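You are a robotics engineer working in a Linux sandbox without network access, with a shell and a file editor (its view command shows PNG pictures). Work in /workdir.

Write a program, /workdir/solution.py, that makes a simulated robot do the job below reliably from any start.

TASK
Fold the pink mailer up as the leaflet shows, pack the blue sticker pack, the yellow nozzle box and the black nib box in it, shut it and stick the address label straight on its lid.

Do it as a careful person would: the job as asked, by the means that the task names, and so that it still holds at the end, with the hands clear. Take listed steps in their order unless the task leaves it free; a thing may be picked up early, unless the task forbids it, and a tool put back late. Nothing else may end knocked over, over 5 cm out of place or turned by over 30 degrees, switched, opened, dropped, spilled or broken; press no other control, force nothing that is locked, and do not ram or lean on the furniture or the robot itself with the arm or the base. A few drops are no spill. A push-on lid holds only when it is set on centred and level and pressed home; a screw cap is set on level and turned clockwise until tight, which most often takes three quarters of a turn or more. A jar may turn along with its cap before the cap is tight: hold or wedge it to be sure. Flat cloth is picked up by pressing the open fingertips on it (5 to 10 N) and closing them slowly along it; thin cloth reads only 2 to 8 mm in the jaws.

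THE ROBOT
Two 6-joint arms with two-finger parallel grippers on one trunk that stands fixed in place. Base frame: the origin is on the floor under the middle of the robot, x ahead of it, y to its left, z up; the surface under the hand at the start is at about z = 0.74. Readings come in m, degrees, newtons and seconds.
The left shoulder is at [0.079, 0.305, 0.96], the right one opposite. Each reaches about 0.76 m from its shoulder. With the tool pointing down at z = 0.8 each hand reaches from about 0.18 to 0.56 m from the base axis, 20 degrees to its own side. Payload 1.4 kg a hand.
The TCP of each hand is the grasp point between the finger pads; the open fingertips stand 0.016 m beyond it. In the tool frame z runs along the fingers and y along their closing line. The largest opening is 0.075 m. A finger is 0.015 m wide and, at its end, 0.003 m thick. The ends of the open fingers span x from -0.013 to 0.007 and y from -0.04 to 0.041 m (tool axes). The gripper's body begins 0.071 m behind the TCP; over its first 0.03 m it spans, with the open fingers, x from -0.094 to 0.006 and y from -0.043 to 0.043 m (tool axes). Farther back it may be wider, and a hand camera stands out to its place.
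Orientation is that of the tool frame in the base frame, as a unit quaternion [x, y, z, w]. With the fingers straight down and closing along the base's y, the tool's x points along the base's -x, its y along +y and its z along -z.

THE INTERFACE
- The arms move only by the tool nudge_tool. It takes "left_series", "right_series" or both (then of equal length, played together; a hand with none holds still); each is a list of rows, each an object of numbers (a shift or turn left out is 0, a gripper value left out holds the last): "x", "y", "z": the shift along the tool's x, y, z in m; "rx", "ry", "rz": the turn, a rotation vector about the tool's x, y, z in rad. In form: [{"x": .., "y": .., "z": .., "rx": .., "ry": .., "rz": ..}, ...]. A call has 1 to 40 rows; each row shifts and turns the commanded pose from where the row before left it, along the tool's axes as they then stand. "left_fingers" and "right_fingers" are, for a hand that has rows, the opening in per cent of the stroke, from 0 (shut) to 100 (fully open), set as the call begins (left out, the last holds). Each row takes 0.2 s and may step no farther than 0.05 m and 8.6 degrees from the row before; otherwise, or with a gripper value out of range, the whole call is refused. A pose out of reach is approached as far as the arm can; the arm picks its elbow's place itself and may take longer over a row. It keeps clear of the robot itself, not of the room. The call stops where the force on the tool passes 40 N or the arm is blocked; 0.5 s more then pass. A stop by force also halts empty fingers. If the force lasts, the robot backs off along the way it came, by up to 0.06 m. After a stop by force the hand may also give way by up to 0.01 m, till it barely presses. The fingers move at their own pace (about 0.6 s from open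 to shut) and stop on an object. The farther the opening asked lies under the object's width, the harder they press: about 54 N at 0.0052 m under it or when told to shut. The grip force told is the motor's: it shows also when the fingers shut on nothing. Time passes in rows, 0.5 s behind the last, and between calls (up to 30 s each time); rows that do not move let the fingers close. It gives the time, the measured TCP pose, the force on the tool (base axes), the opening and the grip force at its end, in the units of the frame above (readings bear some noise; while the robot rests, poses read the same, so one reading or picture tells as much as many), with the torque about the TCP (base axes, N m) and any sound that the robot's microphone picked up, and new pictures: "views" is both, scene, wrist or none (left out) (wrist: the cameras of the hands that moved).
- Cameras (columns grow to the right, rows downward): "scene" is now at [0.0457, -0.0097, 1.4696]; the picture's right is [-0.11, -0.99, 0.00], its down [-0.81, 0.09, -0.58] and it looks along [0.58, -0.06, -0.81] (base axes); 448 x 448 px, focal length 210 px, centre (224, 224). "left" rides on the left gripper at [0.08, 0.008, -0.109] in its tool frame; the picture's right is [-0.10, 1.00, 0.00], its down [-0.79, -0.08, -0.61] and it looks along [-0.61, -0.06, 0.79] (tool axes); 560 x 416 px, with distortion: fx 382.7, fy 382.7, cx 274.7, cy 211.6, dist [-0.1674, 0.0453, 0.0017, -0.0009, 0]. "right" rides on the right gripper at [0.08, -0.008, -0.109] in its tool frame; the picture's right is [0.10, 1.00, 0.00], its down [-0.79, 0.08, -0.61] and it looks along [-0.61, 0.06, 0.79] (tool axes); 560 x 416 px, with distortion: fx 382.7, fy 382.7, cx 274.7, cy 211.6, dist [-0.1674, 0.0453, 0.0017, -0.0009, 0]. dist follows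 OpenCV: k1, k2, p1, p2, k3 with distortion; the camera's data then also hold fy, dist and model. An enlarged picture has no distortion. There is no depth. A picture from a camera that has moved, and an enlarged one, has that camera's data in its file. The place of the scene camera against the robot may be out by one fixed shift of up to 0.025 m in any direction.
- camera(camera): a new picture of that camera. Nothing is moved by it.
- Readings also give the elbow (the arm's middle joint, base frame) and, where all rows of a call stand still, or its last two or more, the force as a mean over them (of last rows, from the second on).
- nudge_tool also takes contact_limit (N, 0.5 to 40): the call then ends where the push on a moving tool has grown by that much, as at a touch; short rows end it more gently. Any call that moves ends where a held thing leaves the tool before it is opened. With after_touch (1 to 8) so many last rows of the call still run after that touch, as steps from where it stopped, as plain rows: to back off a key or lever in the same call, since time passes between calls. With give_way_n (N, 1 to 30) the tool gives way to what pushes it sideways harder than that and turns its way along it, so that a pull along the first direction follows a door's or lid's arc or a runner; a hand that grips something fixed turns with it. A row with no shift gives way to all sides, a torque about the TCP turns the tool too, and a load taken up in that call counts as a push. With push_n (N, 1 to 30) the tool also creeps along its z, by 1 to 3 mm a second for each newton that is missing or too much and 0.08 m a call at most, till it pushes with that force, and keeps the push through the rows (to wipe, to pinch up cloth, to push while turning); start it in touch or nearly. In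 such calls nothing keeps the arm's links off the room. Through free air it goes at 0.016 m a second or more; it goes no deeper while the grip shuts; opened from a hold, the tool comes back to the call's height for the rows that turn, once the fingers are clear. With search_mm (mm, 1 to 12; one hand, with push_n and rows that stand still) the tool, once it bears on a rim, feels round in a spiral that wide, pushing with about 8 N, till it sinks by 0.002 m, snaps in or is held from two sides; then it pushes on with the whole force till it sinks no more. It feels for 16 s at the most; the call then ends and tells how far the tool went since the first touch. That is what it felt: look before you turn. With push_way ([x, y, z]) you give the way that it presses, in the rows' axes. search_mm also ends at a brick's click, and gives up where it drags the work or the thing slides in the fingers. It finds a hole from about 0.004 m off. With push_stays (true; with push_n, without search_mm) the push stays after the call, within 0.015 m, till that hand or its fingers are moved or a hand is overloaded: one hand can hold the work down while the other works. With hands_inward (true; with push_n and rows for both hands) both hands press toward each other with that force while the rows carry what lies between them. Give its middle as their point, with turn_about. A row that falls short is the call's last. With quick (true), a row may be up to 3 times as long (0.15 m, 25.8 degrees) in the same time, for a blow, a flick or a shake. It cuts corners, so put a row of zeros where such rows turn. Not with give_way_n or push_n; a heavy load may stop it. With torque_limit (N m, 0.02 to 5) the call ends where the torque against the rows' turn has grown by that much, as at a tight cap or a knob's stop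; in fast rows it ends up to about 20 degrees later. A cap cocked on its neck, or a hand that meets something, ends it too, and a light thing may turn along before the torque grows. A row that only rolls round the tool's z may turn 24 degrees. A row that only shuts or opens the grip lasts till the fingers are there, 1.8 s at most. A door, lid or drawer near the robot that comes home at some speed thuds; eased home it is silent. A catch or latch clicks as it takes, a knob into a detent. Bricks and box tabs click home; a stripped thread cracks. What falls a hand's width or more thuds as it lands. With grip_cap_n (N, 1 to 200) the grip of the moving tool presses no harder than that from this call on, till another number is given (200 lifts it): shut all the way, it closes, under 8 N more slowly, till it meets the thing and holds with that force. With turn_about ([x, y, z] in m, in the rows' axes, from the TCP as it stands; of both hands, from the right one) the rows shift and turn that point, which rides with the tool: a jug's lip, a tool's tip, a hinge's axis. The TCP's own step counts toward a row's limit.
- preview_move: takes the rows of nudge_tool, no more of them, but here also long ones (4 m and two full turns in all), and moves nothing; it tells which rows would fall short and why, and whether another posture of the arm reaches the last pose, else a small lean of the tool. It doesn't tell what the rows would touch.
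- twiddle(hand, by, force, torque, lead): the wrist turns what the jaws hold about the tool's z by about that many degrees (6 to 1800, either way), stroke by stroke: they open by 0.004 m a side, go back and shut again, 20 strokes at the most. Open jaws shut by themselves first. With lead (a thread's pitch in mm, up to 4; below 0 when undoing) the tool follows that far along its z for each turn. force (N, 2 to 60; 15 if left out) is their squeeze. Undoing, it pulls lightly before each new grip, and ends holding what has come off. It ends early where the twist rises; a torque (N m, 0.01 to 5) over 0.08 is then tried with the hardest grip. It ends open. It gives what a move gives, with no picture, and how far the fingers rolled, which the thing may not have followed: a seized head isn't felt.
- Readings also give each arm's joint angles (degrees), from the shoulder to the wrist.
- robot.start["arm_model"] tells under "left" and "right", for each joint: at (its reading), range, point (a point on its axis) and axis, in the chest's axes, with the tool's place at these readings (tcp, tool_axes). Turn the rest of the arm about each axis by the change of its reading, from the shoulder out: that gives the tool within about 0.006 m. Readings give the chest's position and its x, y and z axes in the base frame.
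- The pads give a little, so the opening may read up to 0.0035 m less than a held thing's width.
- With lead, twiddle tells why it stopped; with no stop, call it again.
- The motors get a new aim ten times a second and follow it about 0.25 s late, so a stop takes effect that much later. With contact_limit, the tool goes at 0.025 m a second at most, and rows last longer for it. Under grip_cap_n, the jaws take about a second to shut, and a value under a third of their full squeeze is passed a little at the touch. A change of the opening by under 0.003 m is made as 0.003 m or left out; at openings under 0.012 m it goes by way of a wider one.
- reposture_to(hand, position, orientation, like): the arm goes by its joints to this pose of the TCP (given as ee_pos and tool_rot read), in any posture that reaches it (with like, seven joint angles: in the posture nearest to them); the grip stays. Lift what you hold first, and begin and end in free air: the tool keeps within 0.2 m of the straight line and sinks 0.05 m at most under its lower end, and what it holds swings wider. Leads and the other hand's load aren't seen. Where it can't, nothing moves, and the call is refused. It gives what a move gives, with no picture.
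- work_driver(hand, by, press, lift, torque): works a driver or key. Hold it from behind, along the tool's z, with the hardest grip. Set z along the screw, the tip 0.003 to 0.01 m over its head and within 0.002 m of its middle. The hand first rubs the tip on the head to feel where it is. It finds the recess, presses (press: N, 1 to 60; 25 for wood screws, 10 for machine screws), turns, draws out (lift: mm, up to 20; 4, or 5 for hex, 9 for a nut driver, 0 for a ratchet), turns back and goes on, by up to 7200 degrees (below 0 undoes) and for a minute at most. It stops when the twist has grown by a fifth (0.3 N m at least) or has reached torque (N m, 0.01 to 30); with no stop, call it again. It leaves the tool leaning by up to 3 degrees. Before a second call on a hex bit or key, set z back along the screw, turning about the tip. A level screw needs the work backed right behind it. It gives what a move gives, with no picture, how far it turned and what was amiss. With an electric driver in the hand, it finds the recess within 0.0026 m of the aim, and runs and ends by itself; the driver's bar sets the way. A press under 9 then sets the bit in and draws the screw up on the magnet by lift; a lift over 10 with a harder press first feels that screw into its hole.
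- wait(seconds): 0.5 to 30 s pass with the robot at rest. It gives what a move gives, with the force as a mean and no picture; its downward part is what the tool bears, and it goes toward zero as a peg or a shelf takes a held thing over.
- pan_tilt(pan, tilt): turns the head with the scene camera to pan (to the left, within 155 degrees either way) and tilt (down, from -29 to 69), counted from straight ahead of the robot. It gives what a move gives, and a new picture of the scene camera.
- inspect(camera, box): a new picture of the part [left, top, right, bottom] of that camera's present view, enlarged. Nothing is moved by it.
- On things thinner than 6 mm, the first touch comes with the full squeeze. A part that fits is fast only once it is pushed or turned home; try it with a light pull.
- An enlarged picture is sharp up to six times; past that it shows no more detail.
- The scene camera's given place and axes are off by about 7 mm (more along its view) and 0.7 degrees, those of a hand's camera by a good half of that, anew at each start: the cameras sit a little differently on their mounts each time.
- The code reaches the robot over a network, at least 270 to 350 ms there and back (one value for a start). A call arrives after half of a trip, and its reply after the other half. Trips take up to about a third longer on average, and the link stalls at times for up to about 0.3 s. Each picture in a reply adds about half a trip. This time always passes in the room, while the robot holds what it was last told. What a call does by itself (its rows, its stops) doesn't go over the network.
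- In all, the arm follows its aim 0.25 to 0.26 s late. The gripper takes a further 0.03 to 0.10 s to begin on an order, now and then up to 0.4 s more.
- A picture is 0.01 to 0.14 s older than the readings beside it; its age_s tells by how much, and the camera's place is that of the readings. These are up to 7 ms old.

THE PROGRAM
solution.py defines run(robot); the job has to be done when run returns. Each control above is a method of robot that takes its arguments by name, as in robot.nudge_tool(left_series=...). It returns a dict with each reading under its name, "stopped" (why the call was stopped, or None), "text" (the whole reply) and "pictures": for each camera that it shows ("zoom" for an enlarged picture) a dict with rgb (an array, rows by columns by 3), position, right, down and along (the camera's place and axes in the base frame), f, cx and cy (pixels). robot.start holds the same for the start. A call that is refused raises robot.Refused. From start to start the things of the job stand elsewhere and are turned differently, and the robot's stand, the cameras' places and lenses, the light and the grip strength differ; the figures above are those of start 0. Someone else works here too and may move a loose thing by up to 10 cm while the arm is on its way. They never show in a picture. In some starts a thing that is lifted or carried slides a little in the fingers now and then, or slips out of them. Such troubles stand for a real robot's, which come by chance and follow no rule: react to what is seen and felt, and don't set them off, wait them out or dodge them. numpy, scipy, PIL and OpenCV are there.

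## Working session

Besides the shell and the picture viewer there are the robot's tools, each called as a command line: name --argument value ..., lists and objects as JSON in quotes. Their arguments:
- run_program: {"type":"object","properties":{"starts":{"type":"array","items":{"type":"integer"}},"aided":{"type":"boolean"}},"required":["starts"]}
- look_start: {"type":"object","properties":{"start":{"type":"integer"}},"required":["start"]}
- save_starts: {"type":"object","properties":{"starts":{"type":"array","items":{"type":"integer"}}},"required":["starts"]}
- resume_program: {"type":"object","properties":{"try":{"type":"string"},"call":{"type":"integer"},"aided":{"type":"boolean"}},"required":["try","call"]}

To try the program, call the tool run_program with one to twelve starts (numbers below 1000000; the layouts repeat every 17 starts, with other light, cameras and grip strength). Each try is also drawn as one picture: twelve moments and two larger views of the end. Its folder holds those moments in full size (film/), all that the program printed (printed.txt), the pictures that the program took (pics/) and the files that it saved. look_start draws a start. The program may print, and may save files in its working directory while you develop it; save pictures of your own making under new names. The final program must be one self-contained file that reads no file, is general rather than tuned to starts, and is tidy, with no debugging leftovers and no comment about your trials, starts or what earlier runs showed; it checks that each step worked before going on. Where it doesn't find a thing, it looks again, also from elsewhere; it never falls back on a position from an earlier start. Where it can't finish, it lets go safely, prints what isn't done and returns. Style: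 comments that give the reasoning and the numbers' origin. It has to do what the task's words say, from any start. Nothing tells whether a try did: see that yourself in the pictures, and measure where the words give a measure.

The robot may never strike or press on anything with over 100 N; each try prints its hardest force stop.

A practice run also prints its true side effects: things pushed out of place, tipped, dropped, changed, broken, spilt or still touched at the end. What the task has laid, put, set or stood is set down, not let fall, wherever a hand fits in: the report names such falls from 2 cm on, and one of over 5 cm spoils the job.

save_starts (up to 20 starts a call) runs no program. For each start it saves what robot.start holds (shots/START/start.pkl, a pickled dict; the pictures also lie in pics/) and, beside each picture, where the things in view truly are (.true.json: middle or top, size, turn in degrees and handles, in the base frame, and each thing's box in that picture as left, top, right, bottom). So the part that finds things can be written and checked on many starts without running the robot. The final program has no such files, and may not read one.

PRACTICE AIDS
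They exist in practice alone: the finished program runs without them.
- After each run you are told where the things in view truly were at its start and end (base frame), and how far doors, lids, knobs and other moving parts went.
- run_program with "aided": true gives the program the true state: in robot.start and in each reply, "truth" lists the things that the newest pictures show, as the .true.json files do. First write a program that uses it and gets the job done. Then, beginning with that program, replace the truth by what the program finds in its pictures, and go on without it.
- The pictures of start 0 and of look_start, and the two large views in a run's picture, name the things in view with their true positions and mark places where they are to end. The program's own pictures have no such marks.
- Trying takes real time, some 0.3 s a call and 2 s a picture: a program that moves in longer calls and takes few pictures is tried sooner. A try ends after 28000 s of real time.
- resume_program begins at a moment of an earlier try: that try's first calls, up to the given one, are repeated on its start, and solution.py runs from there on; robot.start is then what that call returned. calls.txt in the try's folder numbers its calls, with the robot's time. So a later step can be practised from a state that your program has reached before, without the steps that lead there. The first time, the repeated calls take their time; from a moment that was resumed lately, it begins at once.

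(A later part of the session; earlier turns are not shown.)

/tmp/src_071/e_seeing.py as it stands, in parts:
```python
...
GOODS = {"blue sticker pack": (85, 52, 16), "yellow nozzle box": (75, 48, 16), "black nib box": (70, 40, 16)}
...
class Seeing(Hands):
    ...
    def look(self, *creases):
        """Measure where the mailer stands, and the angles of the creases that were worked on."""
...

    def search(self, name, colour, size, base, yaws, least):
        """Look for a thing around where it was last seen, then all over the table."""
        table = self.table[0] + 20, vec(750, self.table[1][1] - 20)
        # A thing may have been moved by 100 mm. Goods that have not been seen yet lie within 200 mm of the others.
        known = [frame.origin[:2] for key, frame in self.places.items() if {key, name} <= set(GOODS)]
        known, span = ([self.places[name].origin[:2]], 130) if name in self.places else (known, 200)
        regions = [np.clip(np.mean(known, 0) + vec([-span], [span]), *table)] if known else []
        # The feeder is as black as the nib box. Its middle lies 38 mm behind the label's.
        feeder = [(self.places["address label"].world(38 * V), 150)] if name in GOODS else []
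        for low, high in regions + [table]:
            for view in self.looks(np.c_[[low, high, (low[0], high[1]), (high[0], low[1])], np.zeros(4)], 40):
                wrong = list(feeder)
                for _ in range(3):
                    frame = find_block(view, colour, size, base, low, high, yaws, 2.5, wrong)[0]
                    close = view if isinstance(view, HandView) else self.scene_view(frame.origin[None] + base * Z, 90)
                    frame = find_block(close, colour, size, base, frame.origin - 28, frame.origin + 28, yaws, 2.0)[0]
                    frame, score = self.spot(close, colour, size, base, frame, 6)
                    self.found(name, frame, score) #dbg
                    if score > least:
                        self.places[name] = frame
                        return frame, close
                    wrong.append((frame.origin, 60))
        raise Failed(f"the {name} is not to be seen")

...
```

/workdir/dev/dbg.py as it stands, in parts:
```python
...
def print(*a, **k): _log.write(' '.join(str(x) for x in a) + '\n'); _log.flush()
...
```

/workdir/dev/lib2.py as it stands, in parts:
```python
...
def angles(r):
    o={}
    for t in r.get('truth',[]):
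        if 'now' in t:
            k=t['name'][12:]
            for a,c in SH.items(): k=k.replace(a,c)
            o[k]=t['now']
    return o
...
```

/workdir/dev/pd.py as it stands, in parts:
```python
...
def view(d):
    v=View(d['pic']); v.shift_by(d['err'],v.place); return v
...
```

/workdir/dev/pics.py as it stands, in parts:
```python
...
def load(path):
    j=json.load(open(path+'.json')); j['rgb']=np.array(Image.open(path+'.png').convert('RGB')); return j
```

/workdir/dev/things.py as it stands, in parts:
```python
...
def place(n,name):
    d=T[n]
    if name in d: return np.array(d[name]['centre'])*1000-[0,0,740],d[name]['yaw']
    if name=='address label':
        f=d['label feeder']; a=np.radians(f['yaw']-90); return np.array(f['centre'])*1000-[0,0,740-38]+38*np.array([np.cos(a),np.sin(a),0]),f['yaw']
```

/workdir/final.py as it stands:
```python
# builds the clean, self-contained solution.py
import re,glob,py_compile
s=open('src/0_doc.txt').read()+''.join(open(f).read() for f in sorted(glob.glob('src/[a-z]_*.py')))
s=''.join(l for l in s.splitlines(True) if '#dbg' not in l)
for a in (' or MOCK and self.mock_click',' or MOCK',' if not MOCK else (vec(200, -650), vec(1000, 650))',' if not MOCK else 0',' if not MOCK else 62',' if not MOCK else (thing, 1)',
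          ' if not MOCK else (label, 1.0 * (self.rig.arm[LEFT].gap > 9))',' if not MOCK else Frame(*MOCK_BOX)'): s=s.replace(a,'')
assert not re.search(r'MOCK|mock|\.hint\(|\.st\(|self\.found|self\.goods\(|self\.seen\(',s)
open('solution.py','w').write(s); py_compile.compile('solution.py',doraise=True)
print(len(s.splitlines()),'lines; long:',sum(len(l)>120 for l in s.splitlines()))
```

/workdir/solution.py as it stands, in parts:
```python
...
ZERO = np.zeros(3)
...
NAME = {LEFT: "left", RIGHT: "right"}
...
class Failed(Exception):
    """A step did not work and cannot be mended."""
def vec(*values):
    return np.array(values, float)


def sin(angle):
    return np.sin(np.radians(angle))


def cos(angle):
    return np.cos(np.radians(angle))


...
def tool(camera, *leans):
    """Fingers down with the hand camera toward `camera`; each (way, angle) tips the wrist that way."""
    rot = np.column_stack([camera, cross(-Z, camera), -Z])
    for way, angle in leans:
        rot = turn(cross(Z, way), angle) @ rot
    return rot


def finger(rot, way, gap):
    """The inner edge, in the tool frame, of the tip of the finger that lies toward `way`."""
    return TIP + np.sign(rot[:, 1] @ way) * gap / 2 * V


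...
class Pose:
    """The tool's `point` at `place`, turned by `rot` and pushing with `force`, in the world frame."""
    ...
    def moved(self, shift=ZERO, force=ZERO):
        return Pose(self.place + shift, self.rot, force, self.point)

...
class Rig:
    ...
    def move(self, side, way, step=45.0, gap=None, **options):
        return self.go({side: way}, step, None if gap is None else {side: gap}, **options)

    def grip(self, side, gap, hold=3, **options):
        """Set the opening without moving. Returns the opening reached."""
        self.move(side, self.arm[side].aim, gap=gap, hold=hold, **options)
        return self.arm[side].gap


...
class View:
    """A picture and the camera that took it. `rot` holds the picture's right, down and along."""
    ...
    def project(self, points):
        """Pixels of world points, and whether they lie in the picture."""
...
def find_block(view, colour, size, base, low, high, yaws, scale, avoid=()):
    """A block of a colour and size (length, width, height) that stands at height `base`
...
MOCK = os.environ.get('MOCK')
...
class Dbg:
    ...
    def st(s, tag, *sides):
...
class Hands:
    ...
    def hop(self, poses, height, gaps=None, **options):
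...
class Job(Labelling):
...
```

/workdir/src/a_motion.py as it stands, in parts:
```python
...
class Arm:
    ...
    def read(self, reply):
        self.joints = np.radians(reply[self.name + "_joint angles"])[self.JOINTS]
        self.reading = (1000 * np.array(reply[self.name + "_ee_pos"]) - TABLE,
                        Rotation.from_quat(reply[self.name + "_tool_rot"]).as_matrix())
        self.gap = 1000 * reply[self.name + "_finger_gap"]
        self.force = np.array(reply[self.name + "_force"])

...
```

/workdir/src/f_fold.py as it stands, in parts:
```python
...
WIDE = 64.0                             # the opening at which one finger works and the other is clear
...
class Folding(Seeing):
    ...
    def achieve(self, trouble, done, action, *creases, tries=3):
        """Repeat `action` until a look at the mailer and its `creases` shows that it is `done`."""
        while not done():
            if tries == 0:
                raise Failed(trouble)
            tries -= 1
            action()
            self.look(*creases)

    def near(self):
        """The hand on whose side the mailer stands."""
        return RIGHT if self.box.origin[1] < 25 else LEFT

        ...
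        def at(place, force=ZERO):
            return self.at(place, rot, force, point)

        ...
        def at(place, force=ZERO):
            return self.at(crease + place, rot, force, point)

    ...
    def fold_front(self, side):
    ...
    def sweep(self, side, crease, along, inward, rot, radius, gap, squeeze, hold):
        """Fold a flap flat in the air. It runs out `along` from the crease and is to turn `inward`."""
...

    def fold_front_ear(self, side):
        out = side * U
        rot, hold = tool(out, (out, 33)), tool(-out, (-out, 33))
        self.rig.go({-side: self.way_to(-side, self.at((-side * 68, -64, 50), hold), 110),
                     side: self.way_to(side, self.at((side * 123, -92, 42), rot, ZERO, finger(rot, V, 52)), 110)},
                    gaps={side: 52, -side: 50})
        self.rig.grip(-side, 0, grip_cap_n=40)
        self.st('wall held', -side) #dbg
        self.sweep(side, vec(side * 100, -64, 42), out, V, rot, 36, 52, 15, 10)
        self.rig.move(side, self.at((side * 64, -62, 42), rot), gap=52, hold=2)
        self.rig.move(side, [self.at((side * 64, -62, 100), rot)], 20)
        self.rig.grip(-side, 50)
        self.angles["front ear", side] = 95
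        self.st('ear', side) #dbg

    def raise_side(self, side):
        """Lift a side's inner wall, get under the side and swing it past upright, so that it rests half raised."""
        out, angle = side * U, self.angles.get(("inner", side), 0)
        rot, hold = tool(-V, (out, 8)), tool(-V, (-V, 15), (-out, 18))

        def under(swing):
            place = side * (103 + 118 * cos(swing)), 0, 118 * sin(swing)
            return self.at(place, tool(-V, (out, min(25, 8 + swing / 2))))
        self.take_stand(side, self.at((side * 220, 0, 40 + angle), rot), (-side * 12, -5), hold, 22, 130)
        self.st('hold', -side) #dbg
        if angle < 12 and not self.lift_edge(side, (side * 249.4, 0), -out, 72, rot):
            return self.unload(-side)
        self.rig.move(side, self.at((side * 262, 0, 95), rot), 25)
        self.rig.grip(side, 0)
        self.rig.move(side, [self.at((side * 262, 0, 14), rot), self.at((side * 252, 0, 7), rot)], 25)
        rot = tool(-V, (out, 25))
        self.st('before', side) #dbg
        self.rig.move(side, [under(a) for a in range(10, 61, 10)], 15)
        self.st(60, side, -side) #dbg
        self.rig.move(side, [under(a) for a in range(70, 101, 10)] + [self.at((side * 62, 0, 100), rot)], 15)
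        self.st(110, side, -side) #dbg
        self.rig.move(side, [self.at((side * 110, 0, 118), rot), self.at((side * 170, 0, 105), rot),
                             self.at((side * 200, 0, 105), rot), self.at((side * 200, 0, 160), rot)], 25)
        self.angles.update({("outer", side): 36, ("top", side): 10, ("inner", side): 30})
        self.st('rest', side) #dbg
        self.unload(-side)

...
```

View /tmp/m4.png

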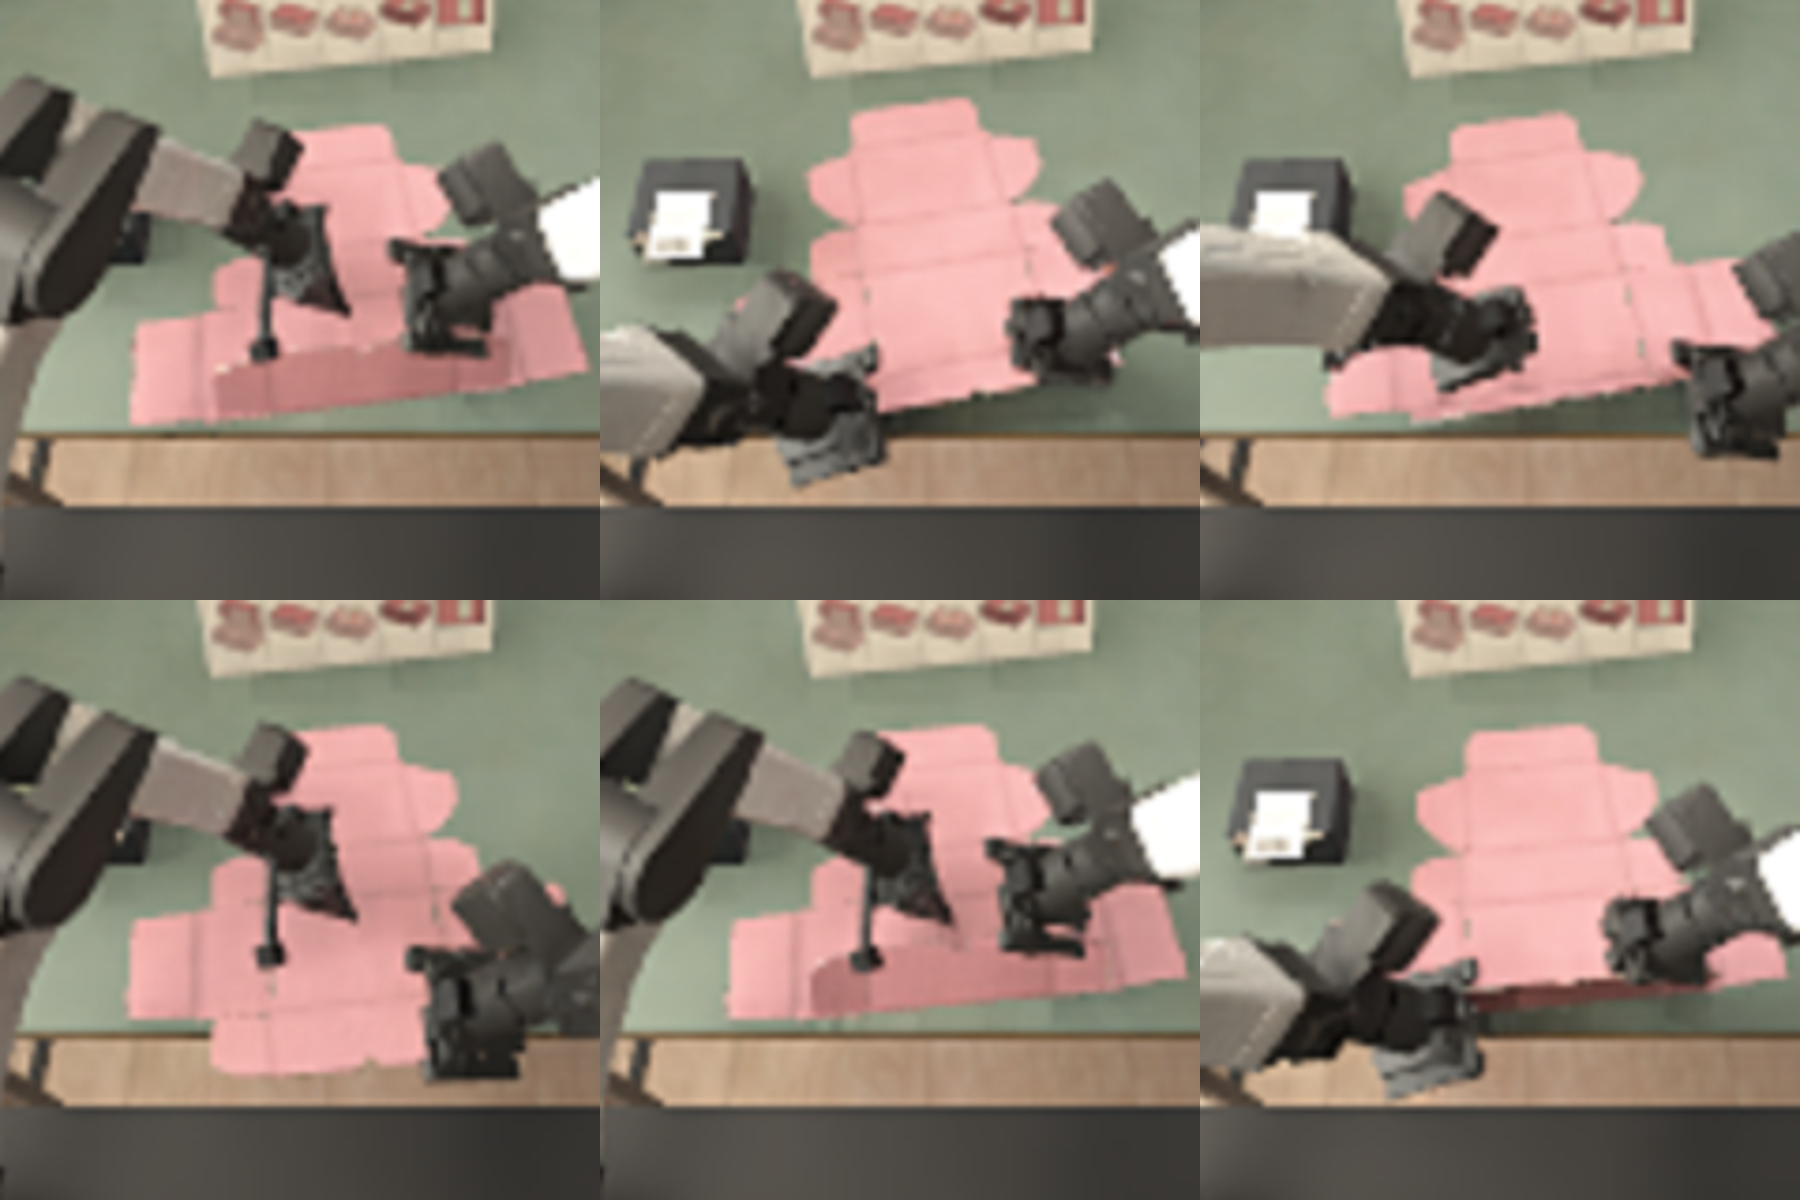

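```bash
cd /workdir; python3 - <<'E'
import re,glob
for d in sorted(glob.glob('runs/0[5-7]*')):
    try: L=open(d+'/log.txt').read().splitlines()
    except: continue
    step=''; out=[]; n=0
    for i,l in enumerate(L):
        if l.startswith('=='): step=l[3:].split(':')[0]
        m=re.search(r'(moved|glance) \[\s*(-?[\d.]+)\s+(-?[\d.]+)\s*\]',l)
        if m:
            n+=1
            if max(abs(float(m[2])),abs(float(m[3])))>16: out.append(f'   after<{step}> {l.strip()[:70]}')
    if n: print(d,n,'last:',step); print('\n'.join(out)) if out else 0
E
grep -n "class View" -A62 src/c_eyes.py; grep -n "def agreement" -A22 src/c_eyes.py; cat src/h_lid.py src/i_label.py | grep -v '#dbg'
```

```text
runs/055_start7 10 last: raise the right side
runs/055_start9 7 last: fold the right front ear
runs/056_start7 3 last: 
   after<> seen [ 415. -100.] y-22.2 moved [-7. 17.] share 0.61 outerL:50 innerL:
runs/059_start9 4 last: 
runs/060_start7 9 last: lock the side walls
runs/061_start7 11 last: stick the label on
runs/062_start7 1 last: lock the side walls
runs/063_start35 19 last: lock the side walls
runs/063_start60 20 last: stick the label on
runs/067_start27 19 last: see that the lid has stayed shut
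runs/067_start35 20 last: see that the lid has stayed shut
runs/068_start21 19 last: see that the lid has stayed shut
   after<find the things> seen [385. -16.] y0.6 moved [18. -5.] share 0.78
runs/068_start23 11 last: raise the right side
runs/069_start23 1 last: first rolled
runs/070_start201 8 last: lay the blank out
runs/070_start209 24 last: lock the side walls
   after<lock the side walls> seen [420.  52.] y3.5 moved [-61.   4.] share 0.58
runs/071_start218 25 last: see that the lid has stayed shut
runs/071_start226 26 last: see that the lid has stayed shut
runs/073_start249 22 last: see that the lid has stayed shut
runs/073_start254 12 last: raise the right side
runs/074_start253 22 last: see that the lid has stayed shut
runs/074_start257 23 last: see that the lid has stayed shut
runs/076_start246 5 last: fold the left front ear
runs/076_start250 4 last: fold the left front ear
7:class View:
8-    """A picture and the camera that took it. `rot` holds the picture's right, down and along."""
9-
10-    def __init__(self, picture):
11-        self.lens = [picture["f"], picture.get("fy", picture["f"])], [picture["cx"] - 0.5, picture["cy"] - 0.5]
12-        self.dist = picture.get("dist", np.zeros(5))
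13-        self.place = 1000 * np.array(picture["position"]) - TABLE
14-        self.rot = spin(unspin(np.column_stack([picture[key] for key in ("right", "down", "along")])))
15-        self.rgb = cv2.GaussianBlur(picture["rgb"].astype(np.float32), (0, 0), 0.8)
16-        self.light = self.rgb.sum(2) + 30
17-        # The cameras squeeze highlights, which bleaches sunlit card; the logarithm undoes that.
18-        self.hue = -np.log(1 - self.rgb.transpose(2, 0, 1) / 262)
19-        self.hue /= self.hue.sum(0) + 0.2
20-        red, green, blue = self.hue
21-        self.pink = red + blue - 2 * green
22-        bleached = (self.rgb[..., 0] > 248) & (red > 0.95 * green)
23-        self.pink[bleached] = 2 * PINK
24-        # Floor and board can be as red as the card, but they are orange: the card is about as blue as it is green.
25-        orange = (green - blue > 0.01 + 0.25 * (red - green)) & (red - green > 0.04) & (self.light > 250) & ~bleached
26-        # 1 on the card, -1 on what lies behind it, 0 on what may hide it.
27-        self.card = np.where(orange | (self.pink < GREEN), -1, self.pink > PINK).astype(np.float32)
28-
29-    def shift_by(self, motion, pivot):
30-        """Correct the camera's place by a shift and a rotation vector about `pivot`."""
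31-        rot = spin(motion[3:])
32-        self.place, self.rot = pivot + rot @ (self.place - pivot) + motion[:3], rot @ self.rot
33-
34-    def project(self, points):
35-        """Pixels of world points, and whether they lie in the picture."""
36-        seen = (points - self.place) @ self.rot
37-        depth = np.maximum(seen[..., 2], 1.0)
38-        x, y = seen[..., 0] / depth, seen[..., 1] / depth
39-        k1, k2, p1, p2 = self.dist[:4]
40-        square = np.minimum(x * x + y * y, 2.0)
41-        radial = 1 + k1 * square + k2 * square * square
42-        pixels = np.stack([x * radial + 2 * p1 * x * y + p2 * (square + 2 * x * x),
43-                           y * radial + 2 * p2 * x * y + p1 * (square + 2 * y * y)], -1) * self.lens[0] + self.lens[1]
44-        return pixels, (depth > 20) & (pixels > 4).all(-1) & (pixels < np.array(self.light.shape[::-1]) - 5).all(-1)
45-
46-    @staticmethod
47-    def sample(image, pixels):
48-        return map_coordinates(image, [pixels[..., 1], pixels[..., 0]], order=1, mode="nearest")
49-
50-    def plan(self, image, height, corner, size, scale):
51-        """`image` drawn on the level plane at `height`; rows run along x, columns along y, from `corner`."""
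52-        x, y = np.meshgrid(*(c + np.arange(0, s, scale) for c, s in zip(corner, size)), indexing="ij")
53-        pixels, seen = self.project(np.stack([x, y, np.full(x.shape, height)], -1))
54-        pixels = np.where(seen[..., None], pixels, -9).astype(np.float32)
55-        return cv2.remap(image, pixels, None, cv2.INTER_LINEAR)
56-
57-
58-def edge_table(step=5.0):
59-    """Points along each panel's outline: panel, place, outward normal and the crease it lies on."""
60-    table = []
61-    for key, (_, _, _, outline) in PANELS.items():
62-        creases = {k: p[1:3] for k, p in PANELS.items() if p[0] and key in (k, p[0])}
63-        for a, b in zip(outline, np.roll(outline, -1, 0)):
64-            length = np.linalg.norm(b - a)
65-            on = [k for k, (point, axis) in creases.items()
66-                  if max(np.linalg.norm(cross(p - point, axis)) for p in (a, b)) < 2]
67-            for t in np.arange(step / 2, length - 2, step):
68-                point = a + (b - a) * t / length
69-                if not (key == "front" and abs(point[0]) < 13):     # the thumb notch
216:def agreement(mailer, view, crease):
217-    """How well the panels beyond a crease explain a picture: by the card's silhouette, by the flutes
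218-    that show as dashes in their cut edges, and by the change of shade where they lie before other card."""
219-    mask = np.zeros(view.pink.shape, np.uint8)
220-    for corners in slabs(mailer.angles).values():
221-        eighths = np.rint(8 * view.project(mailer.box.world(corners))[0]).astype(np.int32)
222-        cv2.fillConvexPoly(mask, cv2.convexHull(eighths), 1, shift=3)
223-    scale = view.lens[0][0] / np.linalg.norm(mailer.box.origin - view.place)
224-    area = view.card[mask > 0].sum() / scale ** 2
225-    own = [(*mailer.placed[key], point, normal)
226-           for key, point, normal, on in EDGES if on is None and crease in lineage(key)]
227-    points, outward, along = np.array([(rot @ (point + CARD / 2 * Z) + shift, rot @ normal, rot @ cross(Z, normal))
228-                                       for rot, shift, point, normal in own]).transpose(1, 0, 2)
229-    distance = np.linalg.norm(view.place - points, axis=1)
230-    seen = ((view.place - points) * outward).sum(1) > 0.3 * distance
231-    seen &= mailer.hits(view.place, points + 2 * outward) > distance - 8
232-    lines = (points[:, None, None] + along[:, None, None] * np.arange(-5, 6)[:, None]
233-             + cross(outward, along)[:, None, None] * np.arange(-2, 3)[:, None, None])
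234-    steps = np.diff(np.log(view.sample(view.light, view.project(lines[seen])[0])))
235-    dashes = np.minimum(steps.clip(0).sum(2), (-steps).clip(0).sum(2)).max(1)
236-    keys, _, pixels, normals, backed = mailer.edges(view)
237-    mine = backed & np.array([crease in lineage(key) for key in keys], bool)
238-    across = pixels[mine, None] + normals[mine, None] * scale * np.arange(-3, 4, 2)[:, None]


HINGE = vec(0, 64, 72.5)                # the lid's crease, once the back wall stands


def lid_point(opening, tuck=0.0, along=0.0):
    """The point `along` the tuck from its crease, with the lid `opening` degrees open and the tuck bent by `tuck`."""
    return HINGE + 125 * vec(0, -cos(opening), sin(opening)) + along * vec(0, -cos(opening - tuck), sin(opening - tuck))


class Shutting(Packing):
    """Steps 6 and 7 of the leaflet."""

    def beside_lid(self, side, place, back=0.0, point=TIP):
        """The hand reaches in from the side, under the tuck, with a finger before and behind the lid."""
        rot = tool(side * U, (side * U, 58))
        return self.at(vec(*place) - back * rot[:, 2], rot, ZERO, point)

    def fold_wing(self, side):
        out, gap = side * U, 46
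        rot, crease = tool(out, (out, 58)), vec(side * 92.5, 64, 150)
        point, hold = finger(rot, -V, gap), self.beside_lid(-side, (-side * 62, 64, 187))
        outside = self.beside_lid(-side, (-side * 62, 64, 187), 60)
        self.rig.go({side: self.beside_lid(side, (side * 180, 82, 185), 0, point), -side: outside},
                    gaps={side: gap, -side: 50})
        self.rig.go({side: self.beside_lid(side, (side * 125, 82, 150), 0, point), -side: hold}, 25)
        self.rig.grip(-side, 0, grip_cap_n=60)
        angles = range(-15, 166, 15)
        pushes = [np.clip(a / 10, 0, 4) * (-sin(a) * out - cos(a) * V) for a in angles]
        arc = [self.at(crease + 36 * (cos(a) * out - sin(a) * V), rot, push, point) for a, push in zip(angles, pushes)]
        # The hand on the lid pushes back, so that the light box stays where it is.
        braced = [hold.moved(force=self.box.rot @ (-0.7 * push - 8 * Z)) for push in pushes]
        for part in (slice(0, 5), slice(5, 9), slice(9, 13)):
            self.rig.go({side: arc[part], -side: braced[part]}, 12)
        self.rig.go({side: self.at(crease - 36 * out - 2 * V, rot), -side: hold}, 5, {side: 0}, hold=8, grip_cap_n=20)
        self.rig.grip(side, 50)
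        self.rig.move(side, self.beside_lid(side, (side * 62, 62, 215)), 15)
        self.rig.grip(-side, 50)
        self.angles["wing", side] = 95
        self.rig.go({side: self.beside_lid(side, (side * 120, 62, 220)), -side: outside}, 25)

    def fold_tuck(self, side):
        """Bend the tuck in a pinch. Left resting at about 55 degrees, its springback will hold the lid shut."""
        self.rig.move(side, self.beside_lid(side, (side * 120, 64, 228)), gap=50)
        self.rig.move(side, self.beside_lid(side, (side * 45, 64, 225)), 25)
        self.rig.grip(side, 0, grip_cap_n=200)
        rot = tool(side * U, (side * U, 58))

        def bent(angle, force=8):
            # The push down the lid keeps the box from tipping or sliding.
            return self.at(side * 45 * U + lid_point(90, angle, 27.5), turn(U, angle) @ rot, -force * Z)
        self.rig.move(side, [bent(a) for a in range(0, 51, 10)])
        self.rig.move(side, [bent(a) for a in (60, 70, 78, 84)], hold=22)
        self.rig.move(side, [bent(a) for a in (74, 64, 54)] + [bent(48, 0)])
        self.angles["tuck"] = 46
        self.rig.grip(side, 30)
        aim = self.rig.arm[side].aim
        self.rig.move(side, aim.moved(-75 * aim.rot[:, 2]), 20)

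    def tuck_in(self, side):
        """One fingertip on the tuck swings the lid down and bends the tuck in past the front wall,
        while the other hand stands behind the box. The second finger then pushes the lid home."""
        out, gap, opening, tuck = side * U, 62, 180 - self.angles["back"] - self.angles["lid"], self.angles["tuck"]
        back, stop = tool(-out, (-out, 48), (V, 22)), vec(0, 68, 55)

        def pose(place, lean, force=ZERO, way=-V, gap=gap):
            rot = tool(out, (out, 32), (-V, lean))
            return self.at(place + lag, rot, force, finger(rot, way, gap))

        def on_tuck(angle, bend, lean, force=0.0, above=0.0):
            normal = vec(0, sin(angle - bend), cos(angle - bend))
            return pose(lid_point(angle, bend, 53) + (5 + above) * normal, lean, -force * normal)

        def miss():
            return self.box.local(self.rig.arm[side].aim.place) - lag - self.felt(side)
        lag, aside = ZERO, self.at((-side * 165, 70, 130), tool(-out, (-out, 45)))
        self.rig.go({side: self.way_to(side, on_tuck(opening, tuck, 14, 0, 14), 262), -side: [aside] * 3},
                    gaps={side: gap, -side: 0}, hold=1)
        lag = 0.8 * miss()
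        # Each state is the lid's opening, the tuck's bend, the hand's lean and its push.
        states = ((80, 50, 14, 0.5), (68, 54, 16, 1), (55, 58, 22, 1.5), (44, 61, 24, 2), (38, 64, 24, 2))
        lowering = [on_tuck(a, max(bend, tuck), lean, force) for a, bend, lean, force in states if a < max(opening, 40)]
        self.rig.move(side, [on_tuck(opening, tuck, 14)] + lowering, 10, hold=1)
        behind = [self.at(stop + 18 * V + 25 * Z - 25 * out, back), self.at(stop + 8 * V, back)]
        self.rig.move(-side, behind + [self.at(stop + V, back)], 25, hold=1)
        # Along this path (v, z, lean, push) the tuck is bent by over 107 degrees when its edge passes the front wall,
        # and at its end the second finger has brought that edge 15 mm down inside the wall.
        # After each part the aim is corrected by how far the fingertip lags and the box has slid.
        for way in ([(-76, 123, 24, 3.5), (-67, 118, 22, 4.5), (-59, 112, 18, 5)],
                    [(-51, 103, 13, 5)], [(-51, 99, 13, 5)], [(-51, 84, 16, 5)], [(-51, 80, 13, 5)]):
            self.rig.go({side: [pose(vec(0, v, z), lean, vec(0, force, -2)) for v, z, lean, force in way],
                         -side: [self.at(stop, back, (1.5 - force) * V) for *_, force in way]}, 6, hold=1)
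            slid = (self.felt(-side) - stop) * (U + V)
            lag = lag + (miss() + slid) * vec(0.7, 1.1, 0.8)
        self.box, lag = Frame(*self.box.world(slid)[:2], self.box.yaw), ZERO

        def on_lid(angle, lean, force):
            return pose(HINGE + 66 * vec(0, -cos(angle), sin(angle)) + 4 * Z, lean, -force * Z, V, OPEN)
        self.rig.go({side: on_lid(17, 9, 5), -side: self.at(stop + 2 * V, back)}, 6, {side: OPEN}, hold=2)
        self.rig.move(side, [on_lid(10, 6, 8), on_lid(0, 4, 12)], 5, hold=5)
        self.rig.move(-side, [self.at(stop + 8 * V, back), self.at(stop + 18 * V + 25 * Z - 25 * out, back),
                              aside, self.at((-side * 250, 0, 180), tool(-V, (-out, 25)))])
        self.rig.move(side, [on_lid(0, 4, 0), on_lid(10, 4, 0), on_lid(10, 4, 0).moved(110 * Z)], 15)
        self.angles.update(lid=90.0, tuck=88.0)

    def press_lid(self, side):
        """Push home a lid whose tuck is already inside the front wall."""
        rot = tool(-V, (-V, 10))
        places = [HINGE + 90 * vec(0, -cos(a), sin(a)) + 3 * Z for a in (35, 20, 10, 0)]
        self.hop({side: self.at(places[0], rot)}, 170, {side: 30})
        self.rig.move(side, [self.at(place, rot, -force * Z) for place, force in zip(places, (0, 4, 8, 14))], 6, hold=5)
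        self.rig.move(side, [self.at(places[-1], rot), self.at(places[-1] + 100 * Z, rot)], 15)

    def shut_lid(self):
        # With its tuck outside the front wall the lid springs back to about 55 degrees.
        (self.press_lid if self.angles["lid"] > 68 else self.tuck_in)(self.near())


LID_TOP = 74.0
LABEL_U = 18.0                          # the leaflet shows the label this far right of the lid's middle


def aside(skew):
    """A skewed hand takes the label near its corner, so that the broad part of the finger stands clear of it."""
    return min(18, 1.5 * skew)


class Labelling(Shutting):
    """Step 8 of the leaflet."""

    def label_grasp(self, label):
        """The hand's lean toward the robot and its skew against the label: the least that the wrist's roll allows."""
        arm = self.rig.arm[LEFT]
        for skew in range(0, 41, 2):
            for lean in (35, 29, 23, 18):
                pose = label.pose(vec(0, -33, 75), turn(Z, skew) @ tool(-U, (-V, lean)))
                # The wrist, 200 mm up the fingers, has to stay in front of the robot's mounting plate.
                if pose.at(-184 * Z)[0] > 175 and arm.solve(pose, arm.home, 3)[1] < 1:
                    return lean, skew
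        raise Failed("the label is out of reach")

    def peel_label(self):
        """One finger lifts the label's free end from below, then the other closes on it."""
        label = self.find_label()
        lean, skew = self.label_grasp(label)
        rot, wide = turn(Z, skew) @ tool(-U, (-V, lean)), min(OPEN, 31 / sin(lean))

        def at(v, z, gap):
            return label.pose(vec(aside(skew), v, z), rot, ZERO, finger(rot, -V, gap))

        def seen():
            frame, score = self.spot(*self.hand_views(), "white", LABEL, FEEDER, label, 20) if not MOCK else (label, 1.0 * (self.rig.arm[LEFT].gap > 9))
            return frame if score > 0.3 else None
        self.hop({LEFT: at(-45, 135, wide)}, 160, {LEFT: wide}, hold=1, views="wrist")
        label = seen()
        if label is None:
            return None
        self.rig.move(LEFT, at(-62, 100, wide), 20)
        # The upper finger passes 8 mm over the label. The lower one's slanting face stops 6 mm short of the label's end
        # and meets it going straight up: pushed along its length, the label would slide back onto the feeder.
        low = FEEDER + 8 - wide * sin(lean)
        short = min(-37, -51 - (30 - aside(skew)) * sin(skew) + (FEEDER - low) * sin(lean) / cos(lean))
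        self.rig.move(LEFT, [at(-55, low, wide), at(short, low, wide)], 6, hold=1)
        # The free third of the label bends up at the feeder's edge, 15 mm short of its middle, and stays flat itself.
        # Jaws that shut beside that plane jerk the whole arm over to it; so they shut on it, and slowly.
        v, z = -15 - 12 * sin(lean), FEEDER + 12 * cos(lean) + 2
        self.rig.move(LEFT, [at(-37, 70, wide), at(-34, 81, wide), at(v, z, wide)], 4, hold=1)
        for gap in np.linspace(wide, 0, 1 + int(wide / 13))[1:]:
            self.rig.move(LEFT, at(v, z, gap), gap=gap, hold=3, grip_cap_n=6)
        for cap in (15, 200):
            self.rig.grip(LEFT, 0, grip_cap_n=cap)
        self.rig.move(LEFT, at(-15, 120, 0), 5)
        self.rig.move(LEFT, at(-10, 175, 0), 8, hold=1, views="wrist")
        return None if seen() else skew

    def stick_label(self, skew):
        """The label hangs straight from the fingers. Its far end lands first and the rest is rolled down behind it."""
        # A label that was taken askew keeps three quarters of the skew in the fingers.
        rot, thumb = turn(Z, 0.77 * skew) @ tool(-U, (-V, 35)), tool(turn(Z, -20) @ U, (U, 43), (V, 15))

        def holding(v, z, gap=0):
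            return self.at((LABEL_U + aside(skew), v, LID_TOP + z), rot, ZERO, finger(rot, -V, gap))

        def dab(v, z, force=0, u=LABEL_U):
            return self.at((u, v, LID_TOP + z), thumb, -force * Z, TIP + 6 * U)
        self.rig.go({LEFT: self.way_to(LEFT, holding(6, 92), 175), RIGHT: [dab(0, 55, 0, 200)] * 3}, gaps={RIGHT: 0})
        self.rig.move(LEFT, holding(6, 59), 6, hold=2)
        self.rig.move(LEFT, [holding(v, z) for v, z in ((-7, 43), (-15, 31), (-20, 17), (-22, 10))], 5, hold=1)
        # The glue clings to the lower finger, so the other hand keeps the lid down and the box in place meanwhile.
        self.rig.move(RIGHT, [dab(45, 30, 0, 110), dab(45, 12, 0, 82)], 30)
        self.rig.move(RIGHT, [dab(45, 0, 0, 82), dab(45, 0, 14, 82)], 6, hold=1)
        self.rig.move(LEFT, holding(-23, 11, 16), gap=16, hold=2)
        self.insist(LEFT, holding(-62, 12, 16), 5)
        self.rig.move(LEFT, [holding(-62, 35, 16), self.at((-200, -30, 170), rot)], 25)
        self.rig.move(RIGHT, [dab(45, 0, 0, 82), dab(45, 12, 0, 82)]
                      + [dab(v, z, force) for v in range(36, -37, -12) for z, force in ((10, 0), (0, 9), (10, 0))], 8)
        self.rig.move(RIGHT, dab(-36, 70))

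    def label_lid(self):
        for _ in range(4):
            skew = self.peel_label()
            if skew is not None:
                break
            self.rig.grip(LEFT, 40)
        else:
            raise Failed("the label does not come off the feeder")
        self.glance()
        self.stick_label(skew)
        self.look("lid")
        wanted = Frame(*self.box.world(LABEL_U * U)[:2], self.box.yaw)
        label, score = self.spot(self.view, "white", LABEL, LID_TOP, wanted, 25)
        if score < 0.4 or abs(label.yaw - self.box.yaw) > 8:
            raise Failed("the label is not straight on the lid")
```

```bash
cd /workdir; grep -hE "clamped|wallheld" runs/0[67]*/log.txt | sed -E 's/\([^)]*\)//g' | awk '{print $1,$2,$3}' | sed -E 's/\[[0-9]+\]//' | sort | uniq -c | sort -k2 | head -40
python3 - <<'E'
p='src/f_fold.py'; s=open(p).read()
def sub(old,new):
    global s
    assert s.count(old)==1,old
    s=s.replace(old,new)
sub('''        """Repeat `action` until a look at the mailer and its `creases` shows that it is `done`."""
        while not done():
            if tries == 0:
                raise Failed(trouble)
            tries -= 1
            action()
            self.look(*creases)
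''','''        """Repeat `action` until a look at the mailer and its `creases` shows that it is `done`.

        An action returns False if it has felt that the creases are as they were.
        """
        while not done():
            if tries == 0:
                raise Failed(trouble)
            tries -= 1
            self.look(*(() if action() is False else creases))
''')
a=s.index("    def fold_front_ear(self, side):"); b=s.index("    def raise_side(self, side):")
s=s[:a]+'''    def fold_front_ear(self, side):
        out, angle = side * U, self.angles["front"]
        # The wall can only be folded over again while both of its ears are flat.
        if angle < 70 and max(self.angles.get(("front ear", s), 0) for s in NAME) < 10:
            self.fold_front(self.near())
            return False
        rot, hold = tool(out, (out, 33)), tool(-out, (-out, 33))
        ready = self.at((side * 123, -92, 42), rot, ZERO, finger(rot, V, 52))
        # A finger that comes down on the wall's top edge would unfold it. So the holding hand is centred on that edge,
        # and the other waits above until the wall has been pinched upright.
        self.hop({-side: self.at((-side * 68, -64 - 71 * cos(angle), 90), hold), side: ready.moved(50 * Z)}, 110,
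                 {side: 52, -side: WIDE}, hold=1)
        self.rig.move(-side, [self.at((-side * 68, -64 - 71 * cos(angle), 50), hold)], 20)
        self.rig.move(-side, self.at((-side * 68, -64, 50), hold), gap=0, hold=4, grip_cap_n=40)
        self.st('wall held', -side) #dbg
        folded = self.rig.arm[-side].gap > 1.5 or MOCK
        if folded:
            self.rig.move(side, ready, 25)
            self.sweep(side, vec(side * 100, -64, 42), out, V, rot, 36, 52, 15, 10)
            # The wall alone reads 3 mm in the jaws, and 8 mm with the ear lying on it.
            folded = self.rig.arm[side].gap > 4.5 or MOCK
            self.rig.move(side, self.at((side * 64, -62, 42), rot), gap=52, hold=2)
            self.rig.move(side, [self.at((side * 64, -62, 100), rot)], 20)
        self.rig.grip(-side, WIDE)
        self.st('ear', side) #dbg
        if folded:
            self.angles["front ear", side] = 95
        return bool(folded)

'''+s[b:]
open(p,'w').write(s)

p='src/e_seeing.py'; s=open(p).read()
sub('''        # The feeder is as black as the nib box. Its middle lies 38 mm behind the label's.
''','''        # The feeder and the hands are as black as the nib box. The feeder's middle lies 38 mm behind the label's.
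''')
sub('''                wrong = list(feeder)
''','''                wrong = feeder + self.behind_hands(view, base + size[2])
''')
sub('''    def search(self, name, colour, size, base, yaws, least):
''','''    def behind_hands(self, view, height):
        """Circles (middle, radius) on a level plane, in which a picture shows a gripper or next to one."""
        tools = [view.tool] if isinstance(view, HandView) else [arm.reading for arm in self.rig.arm.values()]
        parts = [place + rot @ vec(0, y, z) for place, rot in tools for y in (-35, 35) for z in (10, -25, -60)]
        scales = [(view.place[2] - height) / max(30, view.place[2] - part[2]) for part in parts]
        return [(view.place + scale * (part - view.place), 25 + 20 * scale) for part, scale in zip(parts, scales)]

    def search(self, name, colour, size, base, yaws, least):
''')
open(p,'w').write(s)
E
python3 final.py
cat > /tmp/f244.py <<'E'
import sys,glob,numpy as np,types
sys.path.insert(0,'/workdir/dev'); import pics
exec(open('/workdir/solution.py').read())
np.set_printoptions(precision=1,suppress=True)
d='/workdir/runs/075_start244/pics/'
j=Job.__new__(Job)
arms={}
for s in NAME:
    p=Pose(vec(240,-s*525,230),tool(-U,(s*V-U,12))); arms[s]=types.SimpleNamespace(reading=(p.at(ZERO),p.rot))
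j.rig=types.SimpleNamespace(arm=arms)
size=GOODS['black nib box']
for n in ('352','353','363','409','410'):
    v=View(pics.load(d+n+'_zoom'))
    for av in ([],j.behind_hands(v,24)):
        f,sc=find_block(v,'black',size,8,vec(250,-740),vec(620,-400),range(0,180,6),2.5,av); print(n,len(av),f.origin,f.yaw,round(sc,2))
print([(a.round(),round(r)) for a,r in j.behind_hands(v,24)[6:]])
import cv2
im=pics.load(d+'409_zoom')['rgb'].copy(); v=View(pics.load(d+'409_zoom'))
for a,r in j.behind_hands(v,24):
    pts=np.array([a+r*vec(cos(t),sin(t),0) for t in range(0,360,10)]); cv2.polylines(im,[v.project(pts)[0].astype(np.int32)],True,(255,0,0))
cv2.imwrite('/tmp/m5.png',im[...,::-1])
E
python3 /tmp/f244.py; python3 mont.py /tmp/m6.png 4 400 /tmp/m5.png runs/075_start244/pics/{352,353}_zoom.png runs/075_start244/pics/356_right.png
```

```text
      1 clamped lFg6 rFg2
     11 clamped lFg7 rFg3
      1 clamped lFg8 rFg2
     12 clamped lFg8 rFg3
      1 clamped rFg6 lFg2
      2 clamped rFg6 lFg3
      1 clamped rFg7 lFg2
     10 clamped rFg7 lFg3
      2 clamped rFg8 lFg2
      7 clamped rFg8 lFg3
      1 wallheld lFg2 
      1 wallheld lFg2 fW=90
      3 wallheld lFg3 
      1 wallheld lFg3 Lfe=90
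      6 wallheld lFg3 fW=90
      1 wallheld lFg3 fW=91
      1 wallheld rFg2 
      3 wallheld rFg3 
      2 wallheld rFg3 fW=89
      9 wallheld rFg3 fW=90
1799 lines; long: 0
352 0 [ 347.5 -740.     0. ] 144 0.64
352 12 [ 472.5 -542.5    0. ] 96 0.62
353 0 [ 347.5 -740.     0. ] 144 0.66
353 12 [ 472.5 -570.     0. ] 126 0.27
363 0 [ 352.5 -740.     0. ] 144 0.67
363 12 [ 472.5 -542.5    0. ] 96 0.64
409 0 [ 352.5 -740.     0. ] 144 0.67
409 12 [ 472.5 -542.5    0. ] 96 0.64
410 0 [ 352.5 -740.     0. ] 138 0.68
410 12 [ 472.5 -570.     0. ] 126 0.27
[(array([ 327., -809.,   24.]), 54), (array([ 340., -862.,   24.]), 56), (array([ 356., -925.,   24.]), 59), (array([ 322., -694.,   24.]), 53), (array([ 335., -738.,   24.]), 55), (array([ 350., -788.,   24.]), 58)]
```

View /tmp/m6.png

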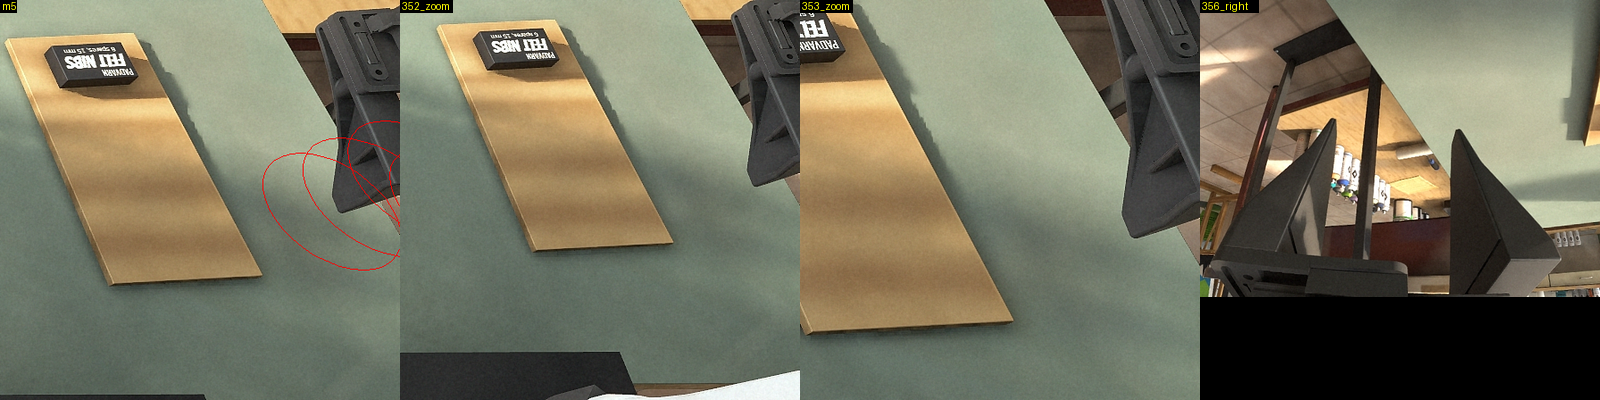

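```bash
cd /workdir; python3 - <<'E'
p='src/e_seeing.py'; s=open(p).read()
old='''        parts = [place + rot @ vec(0, y, z) for place, rot in tools for y in (-35, 35) for z in (10, -25, -60)]
'''
new='''        parts = [place + rot @ vec(x, y, z) for place, rot in tools for y in (-30, 30)
                 for x, z in ((0, 5), (-20, -30), (-15, -75), (-60, -55), (-75, -95))]
'''
assert s.count(old)==1
open(p,'w').write(s.replace(old,new))
E
python3 final.py; python3 /tmp/f244.py | head -4; ./b.sh x5; grep -n "^STOP" solution.py; (Q=1 python3 dev/mock.py 8 366,-16,4 2>&1 | tail -32 | cut -c1-200) & (Q=1 python3 dev/mock.py 6 366,-172,4 2>&1 | grep -A6 "front ear" | cut -c1-200); wait
```

```text
1800 lines; long: 0
352 0 [ 347.5 -740.     0. ] 144 0.64
352 20 [ 472.5 -542.5    0. ] 96 0.62
353 0 [ 347.5 -740.     0. ] 144 0.66
353 20 [ 472.5 -570.     0. ] 126 0.27
2016:STOP=os.environ.get('STOP') or 'xx'
find the things
lay the blank out
station (array([ 200., -650.]), array([1000.,  650.])) [366. -16.   0.] 4.0
longer 0.0 0.0
fold the front wall
fold the left front ear
fold the right front ear
fold the left back ear
fold the right back ear
raise the left side
raise the right side
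lock the side walls
pack the goods
fold the right wing
fold the left wing
fold the tuck
shut the lid
    lid 90.0 46 90.0 [  0.   25.9 234.3] [  0.   28.1 234.3]
stick the label on
   soft [ -0.  -21.9  86.8] -21.882917236212553 86.8298245314679 2.5 [-0.9  0.1  0.7] 0.1
   hard [ -0.  -21.9  86.8] 2.5 [-0.9  0.1  0.7] 0.1
see that the lid has stayed shut
time 663
fold the left front ear
fold the right front ear
fold the left back ear
fold the right back ear
raise the left side
raise the right side
lock the side walls
pack the goods
```

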